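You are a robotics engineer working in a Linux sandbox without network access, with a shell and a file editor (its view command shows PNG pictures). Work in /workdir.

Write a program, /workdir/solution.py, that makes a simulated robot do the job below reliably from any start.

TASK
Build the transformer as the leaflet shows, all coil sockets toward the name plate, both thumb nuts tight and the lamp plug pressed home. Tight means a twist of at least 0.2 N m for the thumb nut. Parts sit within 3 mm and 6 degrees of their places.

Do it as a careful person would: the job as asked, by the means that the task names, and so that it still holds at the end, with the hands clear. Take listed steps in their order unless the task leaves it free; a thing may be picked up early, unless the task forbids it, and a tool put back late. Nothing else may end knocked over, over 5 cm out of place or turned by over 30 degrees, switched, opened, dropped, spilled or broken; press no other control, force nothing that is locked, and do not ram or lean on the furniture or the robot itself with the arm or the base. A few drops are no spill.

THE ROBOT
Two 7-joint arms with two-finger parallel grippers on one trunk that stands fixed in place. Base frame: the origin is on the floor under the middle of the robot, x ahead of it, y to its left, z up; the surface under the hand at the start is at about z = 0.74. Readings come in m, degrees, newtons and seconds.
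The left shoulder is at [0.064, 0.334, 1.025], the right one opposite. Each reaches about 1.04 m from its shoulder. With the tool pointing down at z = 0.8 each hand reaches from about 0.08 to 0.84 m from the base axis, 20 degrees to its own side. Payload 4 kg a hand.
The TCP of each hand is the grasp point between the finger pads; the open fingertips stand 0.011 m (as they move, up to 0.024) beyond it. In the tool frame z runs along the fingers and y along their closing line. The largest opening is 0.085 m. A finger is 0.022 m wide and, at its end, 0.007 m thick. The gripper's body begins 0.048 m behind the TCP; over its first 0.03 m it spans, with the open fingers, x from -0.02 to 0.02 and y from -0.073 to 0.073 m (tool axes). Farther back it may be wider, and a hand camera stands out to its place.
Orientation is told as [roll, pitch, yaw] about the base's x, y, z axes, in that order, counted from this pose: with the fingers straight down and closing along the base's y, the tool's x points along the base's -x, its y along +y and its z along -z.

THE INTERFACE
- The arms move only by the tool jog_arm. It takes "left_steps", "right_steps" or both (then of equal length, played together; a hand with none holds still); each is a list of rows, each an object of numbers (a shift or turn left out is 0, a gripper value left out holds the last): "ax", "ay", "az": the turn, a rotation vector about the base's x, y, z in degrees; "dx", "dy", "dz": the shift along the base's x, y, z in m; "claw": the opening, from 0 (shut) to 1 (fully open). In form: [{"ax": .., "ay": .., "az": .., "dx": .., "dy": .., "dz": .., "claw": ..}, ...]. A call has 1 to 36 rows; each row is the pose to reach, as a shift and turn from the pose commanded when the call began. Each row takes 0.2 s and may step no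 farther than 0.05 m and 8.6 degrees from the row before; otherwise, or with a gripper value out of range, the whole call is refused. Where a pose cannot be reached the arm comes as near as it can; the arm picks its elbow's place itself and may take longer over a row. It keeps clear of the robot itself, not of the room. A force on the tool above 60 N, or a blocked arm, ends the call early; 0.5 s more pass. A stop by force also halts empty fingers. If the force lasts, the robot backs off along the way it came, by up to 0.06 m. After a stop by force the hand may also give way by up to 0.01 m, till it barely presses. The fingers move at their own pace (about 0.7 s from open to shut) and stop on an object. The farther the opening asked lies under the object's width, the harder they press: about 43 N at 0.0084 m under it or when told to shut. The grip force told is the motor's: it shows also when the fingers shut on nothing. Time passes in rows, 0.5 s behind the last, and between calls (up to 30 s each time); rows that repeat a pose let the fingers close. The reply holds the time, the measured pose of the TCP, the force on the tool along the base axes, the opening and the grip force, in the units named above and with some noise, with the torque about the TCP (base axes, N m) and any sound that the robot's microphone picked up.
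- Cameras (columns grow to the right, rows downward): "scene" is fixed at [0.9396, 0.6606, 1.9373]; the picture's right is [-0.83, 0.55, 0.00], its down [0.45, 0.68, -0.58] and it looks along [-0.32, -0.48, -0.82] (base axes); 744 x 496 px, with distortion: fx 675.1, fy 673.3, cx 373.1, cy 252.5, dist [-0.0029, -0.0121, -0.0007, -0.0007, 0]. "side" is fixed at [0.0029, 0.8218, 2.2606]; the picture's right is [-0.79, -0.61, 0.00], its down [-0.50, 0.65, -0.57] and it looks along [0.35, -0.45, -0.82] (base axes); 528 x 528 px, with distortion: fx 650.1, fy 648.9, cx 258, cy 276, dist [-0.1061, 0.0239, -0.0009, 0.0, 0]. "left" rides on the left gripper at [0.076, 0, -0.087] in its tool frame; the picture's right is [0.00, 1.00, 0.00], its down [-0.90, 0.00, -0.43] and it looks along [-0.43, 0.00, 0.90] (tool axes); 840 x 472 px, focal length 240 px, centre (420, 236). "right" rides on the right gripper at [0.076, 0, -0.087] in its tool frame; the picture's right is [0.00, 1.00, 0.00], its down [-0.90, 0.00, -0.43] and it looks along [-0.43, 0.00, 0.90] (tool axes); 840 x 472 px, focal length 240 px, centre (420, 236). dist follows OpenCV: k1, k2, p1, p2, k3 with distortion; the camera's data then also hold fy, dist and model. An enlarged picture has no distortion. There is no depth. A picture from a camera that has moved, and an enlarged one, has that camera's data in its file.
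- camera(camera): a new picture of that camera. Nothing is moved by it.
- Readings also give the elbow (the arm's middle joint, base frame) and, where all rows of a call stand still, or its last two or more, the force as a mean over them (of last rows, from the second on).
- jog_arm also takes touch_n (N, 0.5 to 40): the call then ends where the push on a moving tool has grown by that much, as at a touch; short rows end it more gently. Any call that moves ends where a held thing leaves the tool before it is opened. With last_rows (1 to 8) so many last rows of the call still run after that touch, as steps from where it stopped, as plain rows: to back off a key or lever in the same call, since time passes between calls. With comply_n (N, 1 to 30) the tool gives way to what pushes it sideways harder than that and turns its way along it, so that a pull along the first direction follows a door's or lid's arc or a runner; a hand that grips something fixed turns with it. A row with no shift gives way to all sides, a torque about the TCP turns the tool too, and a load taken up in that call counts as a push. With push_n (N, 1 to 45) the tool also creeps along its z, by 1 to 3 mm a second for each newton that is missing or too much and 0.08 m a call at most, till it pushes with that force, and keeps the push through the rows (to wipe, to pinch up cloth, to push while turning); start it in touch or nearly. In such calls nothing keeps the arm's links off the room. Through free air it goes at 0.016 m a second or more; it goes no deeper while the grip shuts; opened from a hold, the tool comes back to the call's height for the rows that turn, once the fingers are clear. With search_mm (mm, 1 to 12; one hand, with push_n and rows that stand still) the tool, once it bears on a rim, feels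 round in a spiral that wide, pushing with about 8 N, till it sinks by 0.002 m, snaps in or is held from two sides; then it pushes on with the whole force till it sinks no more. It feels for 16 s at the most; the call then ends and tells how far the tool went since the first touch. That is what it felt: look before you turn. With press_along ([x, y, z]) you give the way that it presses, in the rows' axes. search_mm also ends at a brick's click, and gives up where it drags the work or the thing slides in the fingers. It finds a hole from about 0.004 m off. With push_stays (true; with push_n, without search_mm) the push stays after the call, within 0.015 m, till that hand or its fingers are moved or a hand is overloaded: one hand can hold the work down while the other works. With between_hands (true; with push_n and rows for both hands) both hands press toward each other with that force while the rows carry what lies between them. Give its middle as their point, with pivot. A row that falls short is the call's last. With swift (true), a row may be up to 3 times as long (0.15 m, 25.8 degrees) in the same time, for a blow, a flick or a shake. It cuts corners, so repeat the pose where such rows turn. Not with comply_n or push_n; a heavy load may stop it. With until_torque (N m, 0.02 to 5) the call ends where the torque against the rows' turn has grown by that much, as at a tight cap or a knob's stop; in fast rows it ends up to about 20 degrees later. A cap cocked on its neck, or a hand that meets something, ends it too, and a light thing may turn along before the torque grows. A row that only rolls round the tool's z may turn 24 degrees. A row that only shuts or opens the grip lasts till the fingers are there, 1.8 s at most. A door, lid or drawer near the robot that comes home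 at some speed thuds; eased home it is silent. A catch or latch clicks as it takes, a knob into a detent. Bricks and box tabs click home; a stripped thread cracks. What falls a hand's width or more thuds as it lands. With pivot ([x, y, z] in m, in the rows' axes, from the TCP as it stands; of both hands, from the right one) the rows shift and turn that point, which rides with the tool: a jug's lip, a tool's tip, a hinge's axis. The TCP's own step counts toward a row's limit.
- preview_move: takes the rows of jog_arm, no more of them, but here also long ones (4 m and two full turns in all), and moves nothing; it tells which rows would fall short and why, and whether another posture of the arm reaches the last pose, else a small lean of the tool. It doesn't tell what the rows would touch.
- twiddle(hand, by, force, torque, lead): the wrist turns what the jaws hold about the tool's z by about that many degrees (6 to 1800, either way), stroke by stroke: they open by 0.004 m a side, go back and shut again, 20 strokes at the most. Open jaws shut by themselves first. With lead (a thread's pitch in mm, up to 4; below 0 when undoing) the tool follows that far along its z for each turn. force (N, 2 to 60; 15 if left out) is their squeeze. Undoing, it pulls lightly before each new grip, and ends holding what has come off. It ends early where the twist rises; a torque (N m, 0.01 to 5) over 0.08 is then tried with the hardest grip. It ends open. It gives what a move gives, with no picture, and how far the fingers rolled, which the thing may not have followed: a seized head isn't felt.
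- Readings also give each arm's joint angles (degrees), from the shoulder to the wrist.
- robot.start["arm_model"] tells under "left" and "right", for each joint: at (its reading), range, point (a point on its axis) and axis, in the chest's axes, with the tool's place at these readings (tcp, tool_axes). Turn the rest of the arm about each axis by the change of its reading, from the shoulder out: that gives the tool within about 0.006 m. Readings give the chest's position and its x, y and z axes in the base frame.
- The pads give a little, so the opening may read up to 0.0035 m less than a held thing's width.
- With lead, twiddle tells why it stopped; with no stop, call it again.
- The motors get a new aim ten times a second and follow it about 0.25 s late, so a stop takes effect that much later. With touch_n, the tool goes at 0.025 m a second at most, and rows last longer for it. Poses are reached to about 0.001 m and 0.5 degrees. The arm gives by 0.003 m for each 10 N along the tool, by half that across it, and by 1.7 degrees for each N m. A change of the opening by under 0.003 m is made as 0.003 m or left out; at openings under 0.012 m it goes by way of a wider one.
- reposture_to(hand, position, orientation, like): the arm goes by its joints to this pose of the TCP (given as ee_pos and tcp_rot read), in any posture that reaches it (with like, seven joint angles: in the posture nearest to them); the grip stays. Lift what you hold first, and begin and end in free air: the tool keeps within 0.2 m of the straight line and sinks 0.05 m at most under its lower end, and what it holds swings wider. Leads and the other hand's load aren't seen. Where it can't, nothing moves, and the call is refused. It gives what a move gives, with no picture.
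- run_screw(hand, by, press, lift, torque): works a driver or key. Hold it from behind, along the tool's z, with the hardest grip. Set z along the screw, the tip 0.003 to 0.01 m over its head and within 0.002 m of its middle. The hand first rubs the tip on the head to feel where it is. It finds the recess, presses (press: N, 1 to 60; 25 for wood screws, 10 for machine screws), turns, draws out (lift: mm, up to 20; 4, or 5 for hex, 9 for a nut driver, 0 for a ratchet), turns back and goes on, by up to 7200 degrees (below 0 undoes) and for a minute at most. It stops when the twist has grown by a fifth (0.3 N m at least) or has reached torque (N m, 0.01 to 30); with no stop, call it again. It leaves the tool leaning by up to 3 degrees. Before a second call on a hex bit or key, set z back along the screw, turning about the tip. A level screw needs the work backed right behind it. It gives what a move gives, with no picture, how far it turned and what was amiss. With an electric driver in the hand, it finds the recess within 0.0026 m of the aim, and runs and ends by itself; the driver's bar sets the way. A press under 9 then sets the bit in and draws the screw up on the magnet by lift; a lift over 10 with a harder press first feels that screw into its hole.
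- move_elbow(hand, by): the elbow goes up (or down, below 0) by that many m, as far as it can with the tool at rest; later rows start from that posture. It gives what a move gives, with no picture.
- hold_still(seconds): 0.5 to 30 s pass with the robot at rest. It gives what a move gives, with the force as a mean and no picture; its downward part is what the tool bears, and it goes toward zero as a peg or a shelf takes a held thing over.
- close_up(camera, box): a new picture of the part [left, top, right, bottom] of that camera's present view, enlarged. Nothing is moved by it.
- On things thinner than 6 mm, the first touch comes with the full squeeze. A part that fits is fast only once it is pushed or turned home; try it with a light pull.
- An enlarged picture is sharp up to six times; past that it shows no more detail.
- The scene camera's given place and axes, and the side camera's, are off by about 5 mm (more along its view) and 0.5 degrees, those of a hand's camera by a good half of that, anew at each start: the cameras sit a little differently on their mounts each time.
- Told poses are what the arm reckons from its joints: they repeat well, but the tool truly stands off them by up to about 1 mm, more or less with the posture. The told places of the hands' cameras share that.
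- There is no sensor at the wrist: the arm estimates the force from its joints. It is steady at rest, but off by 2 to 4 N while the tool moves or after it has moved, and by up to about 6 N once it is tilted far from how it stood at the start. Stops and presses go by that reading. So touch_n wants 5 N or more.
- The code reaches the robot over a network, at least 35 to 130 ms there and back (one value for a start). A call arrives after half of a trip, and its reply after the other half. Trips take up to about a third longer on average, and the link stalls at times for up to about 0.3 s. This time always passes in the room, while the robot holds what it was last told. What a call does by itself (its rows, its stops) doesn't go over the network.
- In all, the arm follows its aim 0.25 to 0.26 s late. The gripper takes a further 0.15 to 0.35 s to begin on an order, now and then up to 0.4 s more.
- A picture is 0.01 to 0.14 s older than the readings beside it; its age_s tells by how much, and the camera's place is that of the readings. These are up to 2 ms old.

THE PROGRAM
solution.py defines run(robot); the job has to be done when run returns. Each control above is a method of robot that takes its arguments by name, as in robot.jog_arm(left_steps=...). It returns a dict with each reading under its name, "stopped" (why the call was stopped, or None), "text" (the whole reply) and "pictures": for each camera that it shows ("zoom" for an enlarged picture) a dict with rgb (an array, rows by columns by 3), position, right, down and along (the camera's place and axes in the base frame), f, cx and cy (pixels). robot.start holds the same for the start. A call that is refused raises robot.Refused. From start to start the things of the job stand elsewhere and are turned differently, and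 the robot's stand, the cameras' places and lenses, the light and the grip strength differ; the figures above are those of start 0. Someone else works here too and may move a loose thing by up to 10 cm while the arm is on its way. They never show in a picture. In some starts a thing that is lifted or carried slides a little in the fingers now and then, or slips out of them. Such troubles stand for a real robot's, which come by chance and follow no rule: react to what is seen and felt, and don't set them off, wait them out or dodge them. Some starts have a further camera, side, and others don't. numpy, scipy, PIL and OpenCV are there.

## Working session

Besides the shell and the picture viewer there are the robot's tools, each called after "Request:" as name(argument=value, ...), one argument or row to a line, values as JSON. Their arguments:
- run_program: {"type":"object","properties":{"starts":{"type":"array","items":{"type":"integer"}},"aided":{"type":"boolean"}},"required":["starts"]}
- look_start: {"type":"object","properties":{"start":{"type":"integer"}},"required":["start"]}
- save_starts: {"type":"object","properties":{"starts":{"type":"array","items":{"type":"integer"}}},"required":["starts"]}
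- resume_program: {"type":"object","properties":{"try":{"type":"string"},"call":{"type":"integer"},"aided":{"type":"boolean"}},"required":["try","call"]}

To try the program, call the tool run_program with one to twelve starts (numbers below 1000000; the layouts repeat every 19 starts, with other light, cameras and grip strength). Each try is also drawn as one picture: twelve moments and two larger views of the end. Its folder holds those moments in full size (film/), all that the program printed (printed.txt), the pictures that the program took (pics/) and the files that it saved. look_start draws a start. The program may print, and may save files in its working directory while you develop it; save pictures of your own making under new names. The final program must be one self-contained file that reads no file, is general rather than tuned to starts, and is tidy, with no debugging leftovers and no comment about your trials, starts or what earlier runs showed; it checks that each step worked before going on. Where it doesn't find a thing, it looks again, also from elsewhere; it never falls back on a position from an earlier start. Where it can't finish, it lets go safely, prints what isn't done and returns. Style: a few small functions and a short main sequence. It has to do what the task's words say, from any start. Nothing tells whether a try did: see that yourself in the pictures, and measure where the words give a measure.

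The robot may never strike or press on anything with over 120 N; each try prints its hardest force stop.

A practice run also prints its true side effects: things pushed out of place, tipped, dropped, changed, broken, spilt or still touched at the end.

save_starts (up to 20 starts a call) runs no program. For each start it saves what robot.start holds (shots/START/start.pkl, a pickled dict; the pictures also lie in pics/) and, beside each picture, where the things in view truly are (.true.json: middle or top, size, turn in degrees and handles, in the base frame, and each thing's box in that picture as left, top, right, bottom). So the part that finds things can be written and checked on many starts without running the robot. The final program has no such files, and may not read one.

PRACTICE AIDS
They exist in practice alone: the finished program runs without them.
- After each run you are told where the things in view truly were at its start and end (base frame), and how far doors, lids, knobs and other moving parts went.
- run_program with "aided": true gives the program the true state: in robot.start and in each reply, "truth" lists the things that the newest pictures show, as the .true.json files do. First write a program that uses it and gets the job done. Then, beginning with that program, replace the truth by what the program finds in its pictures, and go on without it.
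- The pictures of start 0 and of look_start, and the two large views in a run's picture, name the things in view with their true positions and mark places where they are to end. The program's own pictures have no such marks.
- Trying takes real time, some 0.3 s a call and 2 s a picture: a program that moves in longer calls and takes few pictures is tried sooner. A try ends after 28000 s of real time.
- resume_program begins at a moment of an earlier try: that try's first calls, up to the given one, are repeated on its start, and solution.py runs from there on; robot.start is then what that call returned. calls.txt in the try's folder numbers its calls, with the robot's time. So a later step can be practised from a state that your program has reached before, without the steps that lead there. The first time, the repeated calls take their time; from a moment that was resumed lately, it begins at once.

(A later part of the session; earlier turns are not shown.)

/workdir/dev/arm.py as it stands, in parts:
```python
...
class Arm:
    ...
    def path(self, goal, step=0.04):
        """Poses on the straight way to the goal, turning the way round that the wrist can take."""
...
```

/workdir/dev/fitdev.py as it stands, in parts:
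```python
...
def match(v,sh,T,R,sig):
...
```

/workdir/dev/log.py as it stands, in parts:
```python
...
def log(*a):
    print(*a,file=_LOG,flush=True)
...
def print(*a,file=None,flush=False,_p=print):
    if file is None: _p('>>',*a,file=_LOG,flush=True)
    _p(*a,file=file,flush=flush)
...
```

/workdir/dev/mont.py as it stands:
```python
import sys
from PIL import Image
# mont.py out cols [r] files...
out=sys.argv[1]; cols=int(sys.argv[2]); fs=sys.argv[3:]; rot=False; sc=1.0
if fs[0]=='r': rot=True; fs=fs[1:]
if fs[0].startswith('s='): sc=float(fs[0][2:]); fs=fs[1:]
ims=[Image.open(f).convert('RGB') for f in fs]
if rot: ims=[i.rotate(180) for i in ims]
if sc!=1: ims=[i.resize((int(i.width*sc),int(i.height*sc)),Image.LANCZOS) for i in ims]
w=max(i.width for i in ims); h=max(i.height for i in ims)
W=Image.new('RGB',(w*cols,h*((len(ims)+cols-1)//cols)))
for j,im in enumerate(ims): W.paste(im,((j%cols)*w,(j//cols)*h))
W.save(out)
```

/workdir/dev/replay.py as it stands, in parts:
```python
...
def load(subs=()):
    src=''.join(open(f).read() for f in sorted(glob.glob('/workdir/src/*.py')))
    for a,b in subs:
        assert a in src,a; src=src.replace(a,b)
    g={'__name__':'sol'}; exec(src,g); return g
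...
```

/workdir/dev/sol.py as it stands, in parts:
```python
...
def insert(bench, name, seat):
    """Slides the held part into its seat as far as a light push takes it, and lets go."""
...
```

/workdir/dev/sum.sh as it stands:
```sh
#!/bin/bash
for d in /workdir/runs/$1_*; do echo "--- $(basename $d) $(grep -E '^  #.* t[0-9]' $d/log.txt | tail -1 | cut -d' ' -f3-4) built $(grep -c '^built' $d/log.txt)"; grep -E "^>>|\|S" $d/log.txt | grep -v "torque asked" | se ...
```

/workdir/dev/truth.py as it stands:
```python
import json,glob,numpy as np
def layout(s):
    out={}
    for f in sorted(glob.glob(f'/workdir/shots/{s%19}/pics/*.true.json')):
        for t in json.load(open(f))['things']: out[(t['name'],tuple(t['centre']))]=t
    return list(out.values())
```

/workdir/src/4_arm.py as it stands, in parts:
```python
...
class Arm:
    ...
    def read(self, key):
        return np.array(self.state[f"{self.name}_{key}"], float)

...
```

```bash
cd /workdir && dev/sum.sh 018 200 | grep -v -E "touch|dropped|left the tool"; for s in 6 7 16 18 13 14; do echo "-- $s"; python3 - $s <<'P'
import sys,re
L=open(f'/workdir/runs/018_start{sys.argv[1]}/log.txt').read().split('\n')
TN={'core':'horseshoe core','yoke':'iron yoke','left nut':'thumb nut','right nut':'thumb nut'}
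for i,l in enumerate(L):
    m=re.match(r"DROP (.*) (\S+) base \[(.*?)\] part at \[(.*?)\]",l)
    if m:
        n=TN.get(m[1],m[1]); b=[float(x) for x in m[3].split()]; p=[float(x) for x in m[4].split()]; out=''
        for k in L[i+1:]:
            if k.startswith('   plan'): break
            t=re.match(rf"\s+truth {n} \((.*?)\) \S+ .*'tilt': (\d+)",k)
            if t: c=[float(x) for x in t[1].split(',')]; out=f"-> ({c[0]-b[0]:.0f},{c[1]-b[1]:.0f},{c[2]-740:.0f}) tilt {t[2]}"
        print(f"{m[1][:6]} ({p[0]-b[0]:.0f},{p[1]-b[1]:.0f},{p[2]-740:.0f}){out}",end=' | ')
print()
P
done; grep -h " move " runs/018_start{6,7}/log.txt | sed -E 's/ M\[[^]]*\]//' | cut -c1-220 | head -8; for d in runs/018*; do grep -oE " L-?[0-9.]+" $d/log.txt | tr -d 'L ' | sort -n | head -1; done | tr '\n' ' '
```

```text
--- 018_start13 #171 t354.1 built 0
  #142 t294.4 r jog_17  -> [ 515.4 -278.   861.1] [   1.    36.9 -110.5] F[-1.4 -0.6 -3.5] g85.1/0.1 L-0.03 the right upper arm leant on something, up to 53 N hardest press of base, trunk or arm so fa
>> lamp plug the right hand didn't get through: stopped in row 12 (right hand): the arm was blocked (upper arm on something outside); the commanded pose is now the measured one
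--- 018_start14 #167 t345.7 built 0
>> core the core isn't in the fingers
>> clamp bar the clamp bar isn't where it was
>> lamp plug the fingers met something on the way to the lamp plug
--- 018_start16 #165 t338.7 built 0
>> red coil the red coil isn't where it was
--- 018_start18 #172 t355.8 built 0
>> yellow coil the yellow coil isn't where it was
>> lamp plug the fingers met something on the way to the lamp plug
--- 018_start6 #170 t344.8 built 0
>> red coil the fingers met something on the way to the red coil
>> left nut the left nut isn't in the fingers
  #136 t279.6 r jog_20  -> [ 523.3 -163.1  857.2] [   1.    50.6 -100.3] F[-4.   1.8  2.3] g85.3/0.2 L-0.04 the right upper arm leant on something, up to 37 N hardest press of base, trunk or arm so fa
>> lamp plug the right hand didn't get through: stopped in row 15 (right hand): the arm was blocked (upper arm on something outside); the commanded pose is now the measured one
--- 018_start7 #185 t382.2 built 0
-- 6
core (25,274,142)-> (12,291,36) tilt 0 | green  (0,-35,121)-> (124,-70,24) tilt 90 | yellow (5,-323,144)-> (12,-399,12) tilt 0 | yoke (-144,121,72)-> (-171,137,10) tilt 0 | clamp  (-80,21,143)-> (-104,21,5) tilt 180 | right  (0,-82,155)-> (13,-145,7) tilt 180 | 
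-- 7
core (42,143,145)-> (40,170,36) tilt 0 | red co (-20,89,147)-> (-29,164,24) tilt 90 | green  (93,6,58)-> (100,4,12) tilt 0 | yellow (50,-110,144)-> (50,-135,12) tilt 0 | yoke (7,8,143)-> (108,-44,10) tilt 90 | clamp  (-174,-28,112)-> (-212,-38,5) tilt 0 | left n (-16,153,115)-> (-22,174,55) tilt 0 | right  (-21,-131,130)-> (-142,-186,7) tilt 180 | lamp p (-40,-35,125)-> (-74,-30,11) tilt 103 | 
-- 16
core (-9,26,143)-> (26,211,38) tilt 90 | green  (0,-35,113)-> (128,-37,12) tilt 180 | yellow (0,-35,113) | yoke (-31,32,144) | clamp  (0,-0,156) | left n (108,140,111) | right  (0,-82,155) | lamp p (99,-242,153) | 
-- 18
core (4,22,145)-> (-96,-64,17) tilt 79 | green  (-0,-35,153)-> (-144,-349,12) tilt 0 | yoke (-77,72,144)-> (-126,115,10) tilt 0 | clamp  (0,-0,156)-> (1,-1,109) tilt 0 | left n (-126,214,73)-> (-161,256,7) tilt 0 | right  (-88,-135,107)-> (-80,-165,7) tilt 180 | 
-- 13
core (-52,104,144)-> (-48,160,36) tilt 0 | red co (79,285,143)-> (86,302,24) tilt 0 | green  (2,-93,144)-> (65,-135,23) tilt 26 | yellow (109,-137,144)-> (112,-153,12) tilt 0 | yoke (68,87,143)-> (82,113,10) tilt 0 | clamp  (0,-0,155)-> (-81,-25,5) tilt 0 | left n (0,82,155)-> (25,71,19) tilt 180 | right  (27,-127,128)-> (-168,-220,13) tilt 90 | 
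-- 14
red co (-6,53,144) | green  (-58,-108,144) | yellow (79,-63,144) | yoke (0,-0,114)-> (-87,-12,18) tilt 94 | left n (-24,123,129)-> (-42,145,7) tilt 0 | right  (146,-211,146)-> (327,-355,7) tilt 0 | 
  #141 t288.6 r move {'hand': 'right', 'by': 0.3} -> [ 513.6 -164.4  969.9] [   0.7   42.9 -112.4] F[-2.5  2.5  1.1] g85.3/0.1 q[-28, 24, -32, 113, -48, 37, 105] L0.17 right hand out of reach, approached as far as the ar
-0.03 0.12 0.14 0.10 -0.04 0.09 
```

View /workdir/runs/018_start16/film.png

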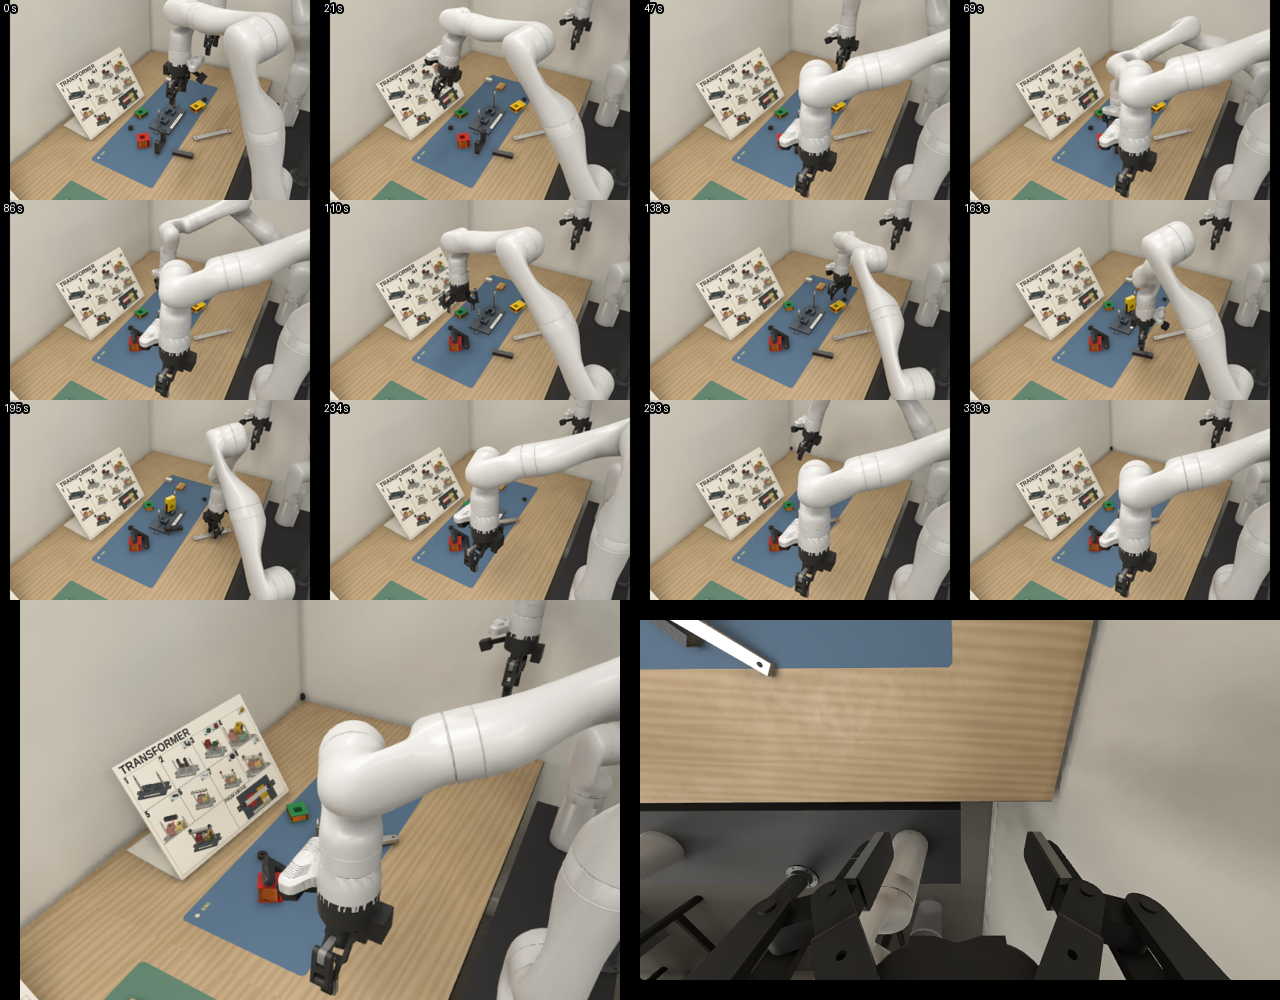

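```bash
cd /workdir && grep -n "look" runs/018_start7/log.txt | tail -8 | tr '\n' ' '; grep -n "look" runs/018_start14/log.txt | tail -8| tr '\n' ' '; a=$(ls runs/018_start7/v*.png | tail -8 | sed -n '1p;3p'); b=$(ls runs/018_start14/v*.png | tail -8 | sed -n '1p;3p'); python3 dev/mont.py /tmp/m.png 2 s=1 $a $b; for d in runs/017_start{7,8,15,5,11}; do echo $d; awk '/^== /{st=$0} /truth/{k=$2" "$3; if(($0 !~ /0\.7[5-9][0-9]*, 0\.[89]/) && ($0 ~ /\[0.74, /)){c[k]++; if(c[k]>1 && k!="thumb nut" || c[k]>2) print st, $2,$3,$4,$5,$6}}' $d/log.txt | head -4; done
```

```text
305:  #162 look right f=240 307:  #164 look right f=240 312:  #169 look left f=240 314:  #171 look left f=240 317:  #173 look left f=240 319:  #175 look left f=240 325:  #181 look right f=240 327:  #183 look right f=240 259:  #144 look right f=240 261:  #146 look right f=240 266:  #151 look left f=240 268:  #153 look left f=240 271:  #155 look left f=240 273:  #157 look left f=240 279:  #163 look right f=240 281:  #165 look right f=240 runs/017_start7
== core horseshoe core (661, 300, 776)
== red coil red coil (521, 236, 764)
== yellow coil yellow coil (747, -268, 752)
== yellow coil yellow coil (748, -268, 752)
runs/017_start8
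== core horseshoe core (732, 135, 776)
== red coil red coil (694, 298, 764)
== green coil green coil (761, -243, 752)
== yoke iron yoke (546, 231, 750)
runs/017_start15
== core horseshoe core (687, 190, 776)
== red coil red coil (550, 211, 764)
== green coil green coil (686, -118, 752)
== green coil green coil (687, -118, 752)
runs/017_start5
== red coil red coil (701, 48, 764)
== green coil green coil (593, -175, 752)
== green coil green coil (593, -174, 752)
== yoke iron yoke (349, 153, 750)
runs/017_start11
== left nut thumb nut (461, 213, 747)
== lamp plug lamp plug (695, -35, 749)
== lamp plug lamp plug (453, 40, 749)
== lamp plug lamp plug (453, 41, 749)
```

View /tmp/m.png

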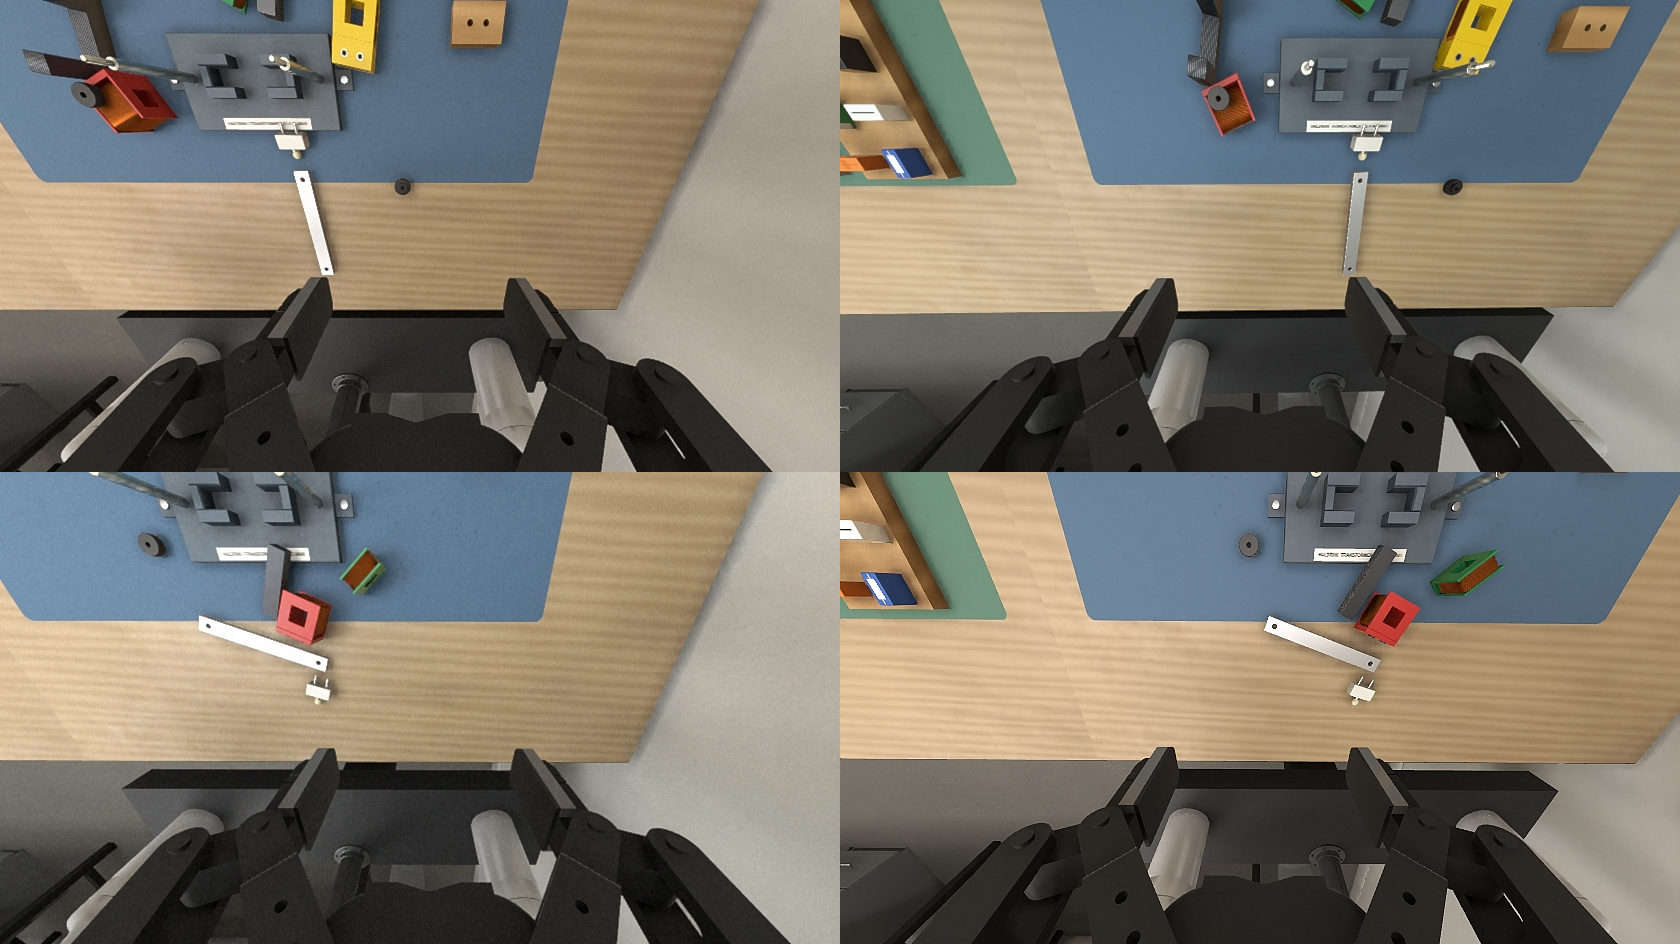

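```bash
cd /workdir && n=$(grep -A40 "== lamp plug" runs/017_start9/log.txt | grep look | sed -n 3,4p | sed -E 's/ +#([0-9]+).*/\1/' | xargs printf "runs/017_start9/v%03d.png "); m=$(grep -A14 "== red coil" runs/017_start{13,15}/log.txt | grep look | sed -E 's/(runs[^ ]*)log.txt-  #([0-9]+).*/\1 \2/' | awk 'NR==1||NR==3{printf "%sv%03d.png ",$1,$2}'); echo $n $m; python3 dev/mont.py /tmp/m.png 2 s=0.9 $n $m
```

```text
runs/017_start9/v189.png runs/017_start9/v195.png runs/017_start13/v046.png
```

View /tmp/m.png

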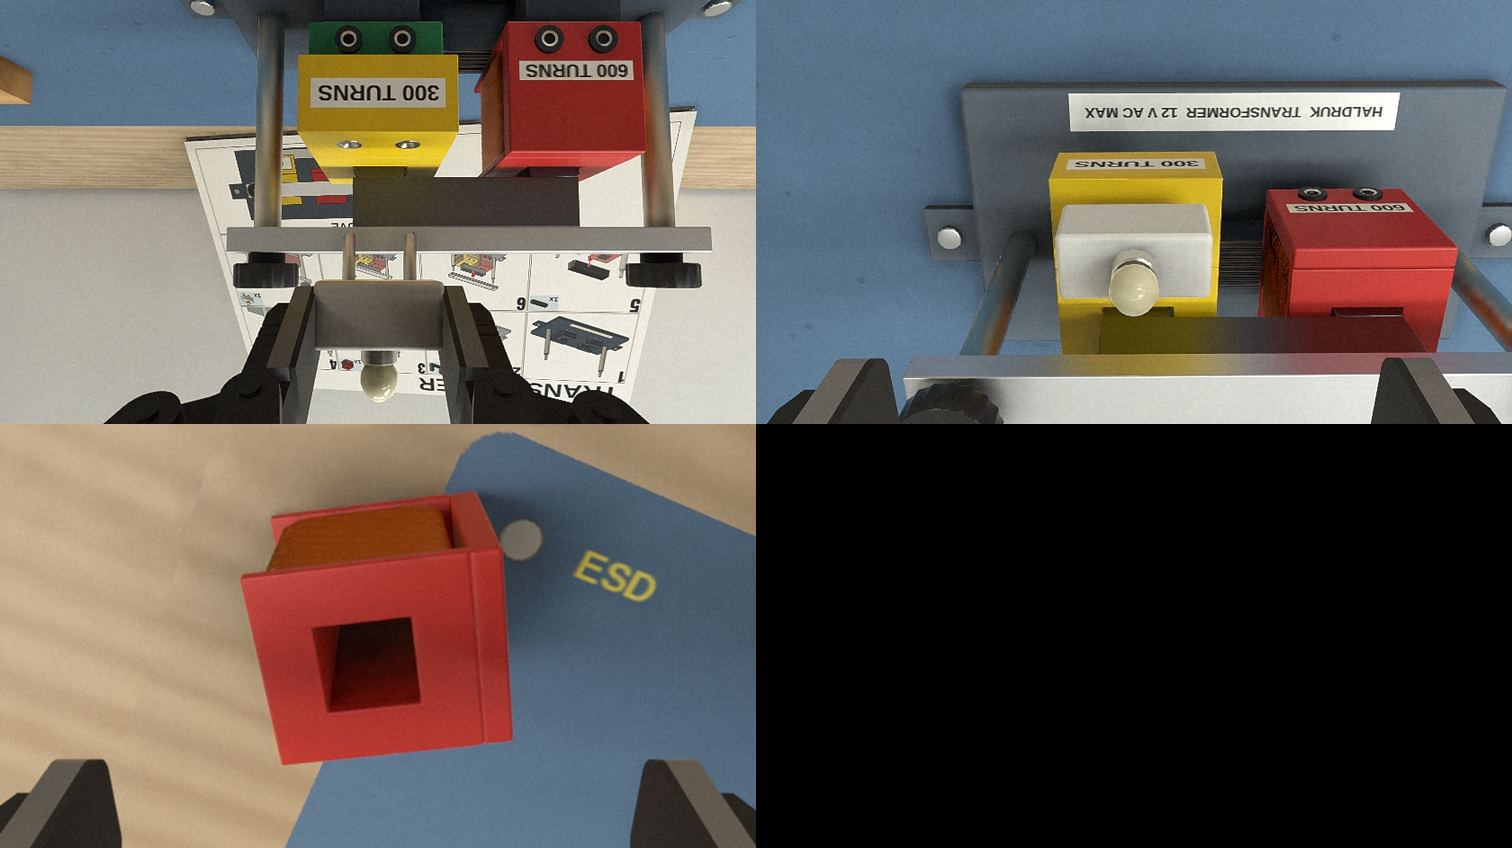

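```bash
cd /workdir && python3 - <<'P'
import sys; sys.path.insert(0,'dev')
from truth import layout
for t in layout(12): print(t['name'],t['centre'],t['yaw'],end=' | ')
import pickle,cv2,numpy as np
V=[(k,n,p) for k,n,p in pickle.load(open('runs/009_start12/views.pkl','rb'))]
print([(k,n) for k,n,p in V])
ims=[p['rgb'][:,:,::-1] for k,n,p in V if k=='survey']
cv2.imwrite('/tmp/m.png',np.vstack([np.hstack([i[:300] for i in ims[:2]]),np.hstack([i[:300] for i in ims[2:4]])]))
P
```

```text
horseshoe core [0.707, 0.256, 0.776] -76.0 | red coil [0.754, 0.109, 0.764] 175.0 | green coil [0.775, -0.086, 0.752] 141.0 | yellow coil [0.871, -0.236, 0.752] 175.0 | iron yoke [0.707, 0.432, 0.75] 167.0 | clamp bar [0.436, 0.062, 0.745] -127.0 | thumb nut [0.76, 0.177, 0.747] 10.0 | thumb nut [0.595, -0.159, 0.747] -96.0 | lamp plug [0.551, 0.018, 0.749] -154.0 | lamp holder [0.69, -0.24, 0.75] -90.0 | [('survey', 'right'), ('survey', 'right'), ('pads', 'right'), ('survey', 'left'), ('survey', 'left'), ('pads', 'left')]
```

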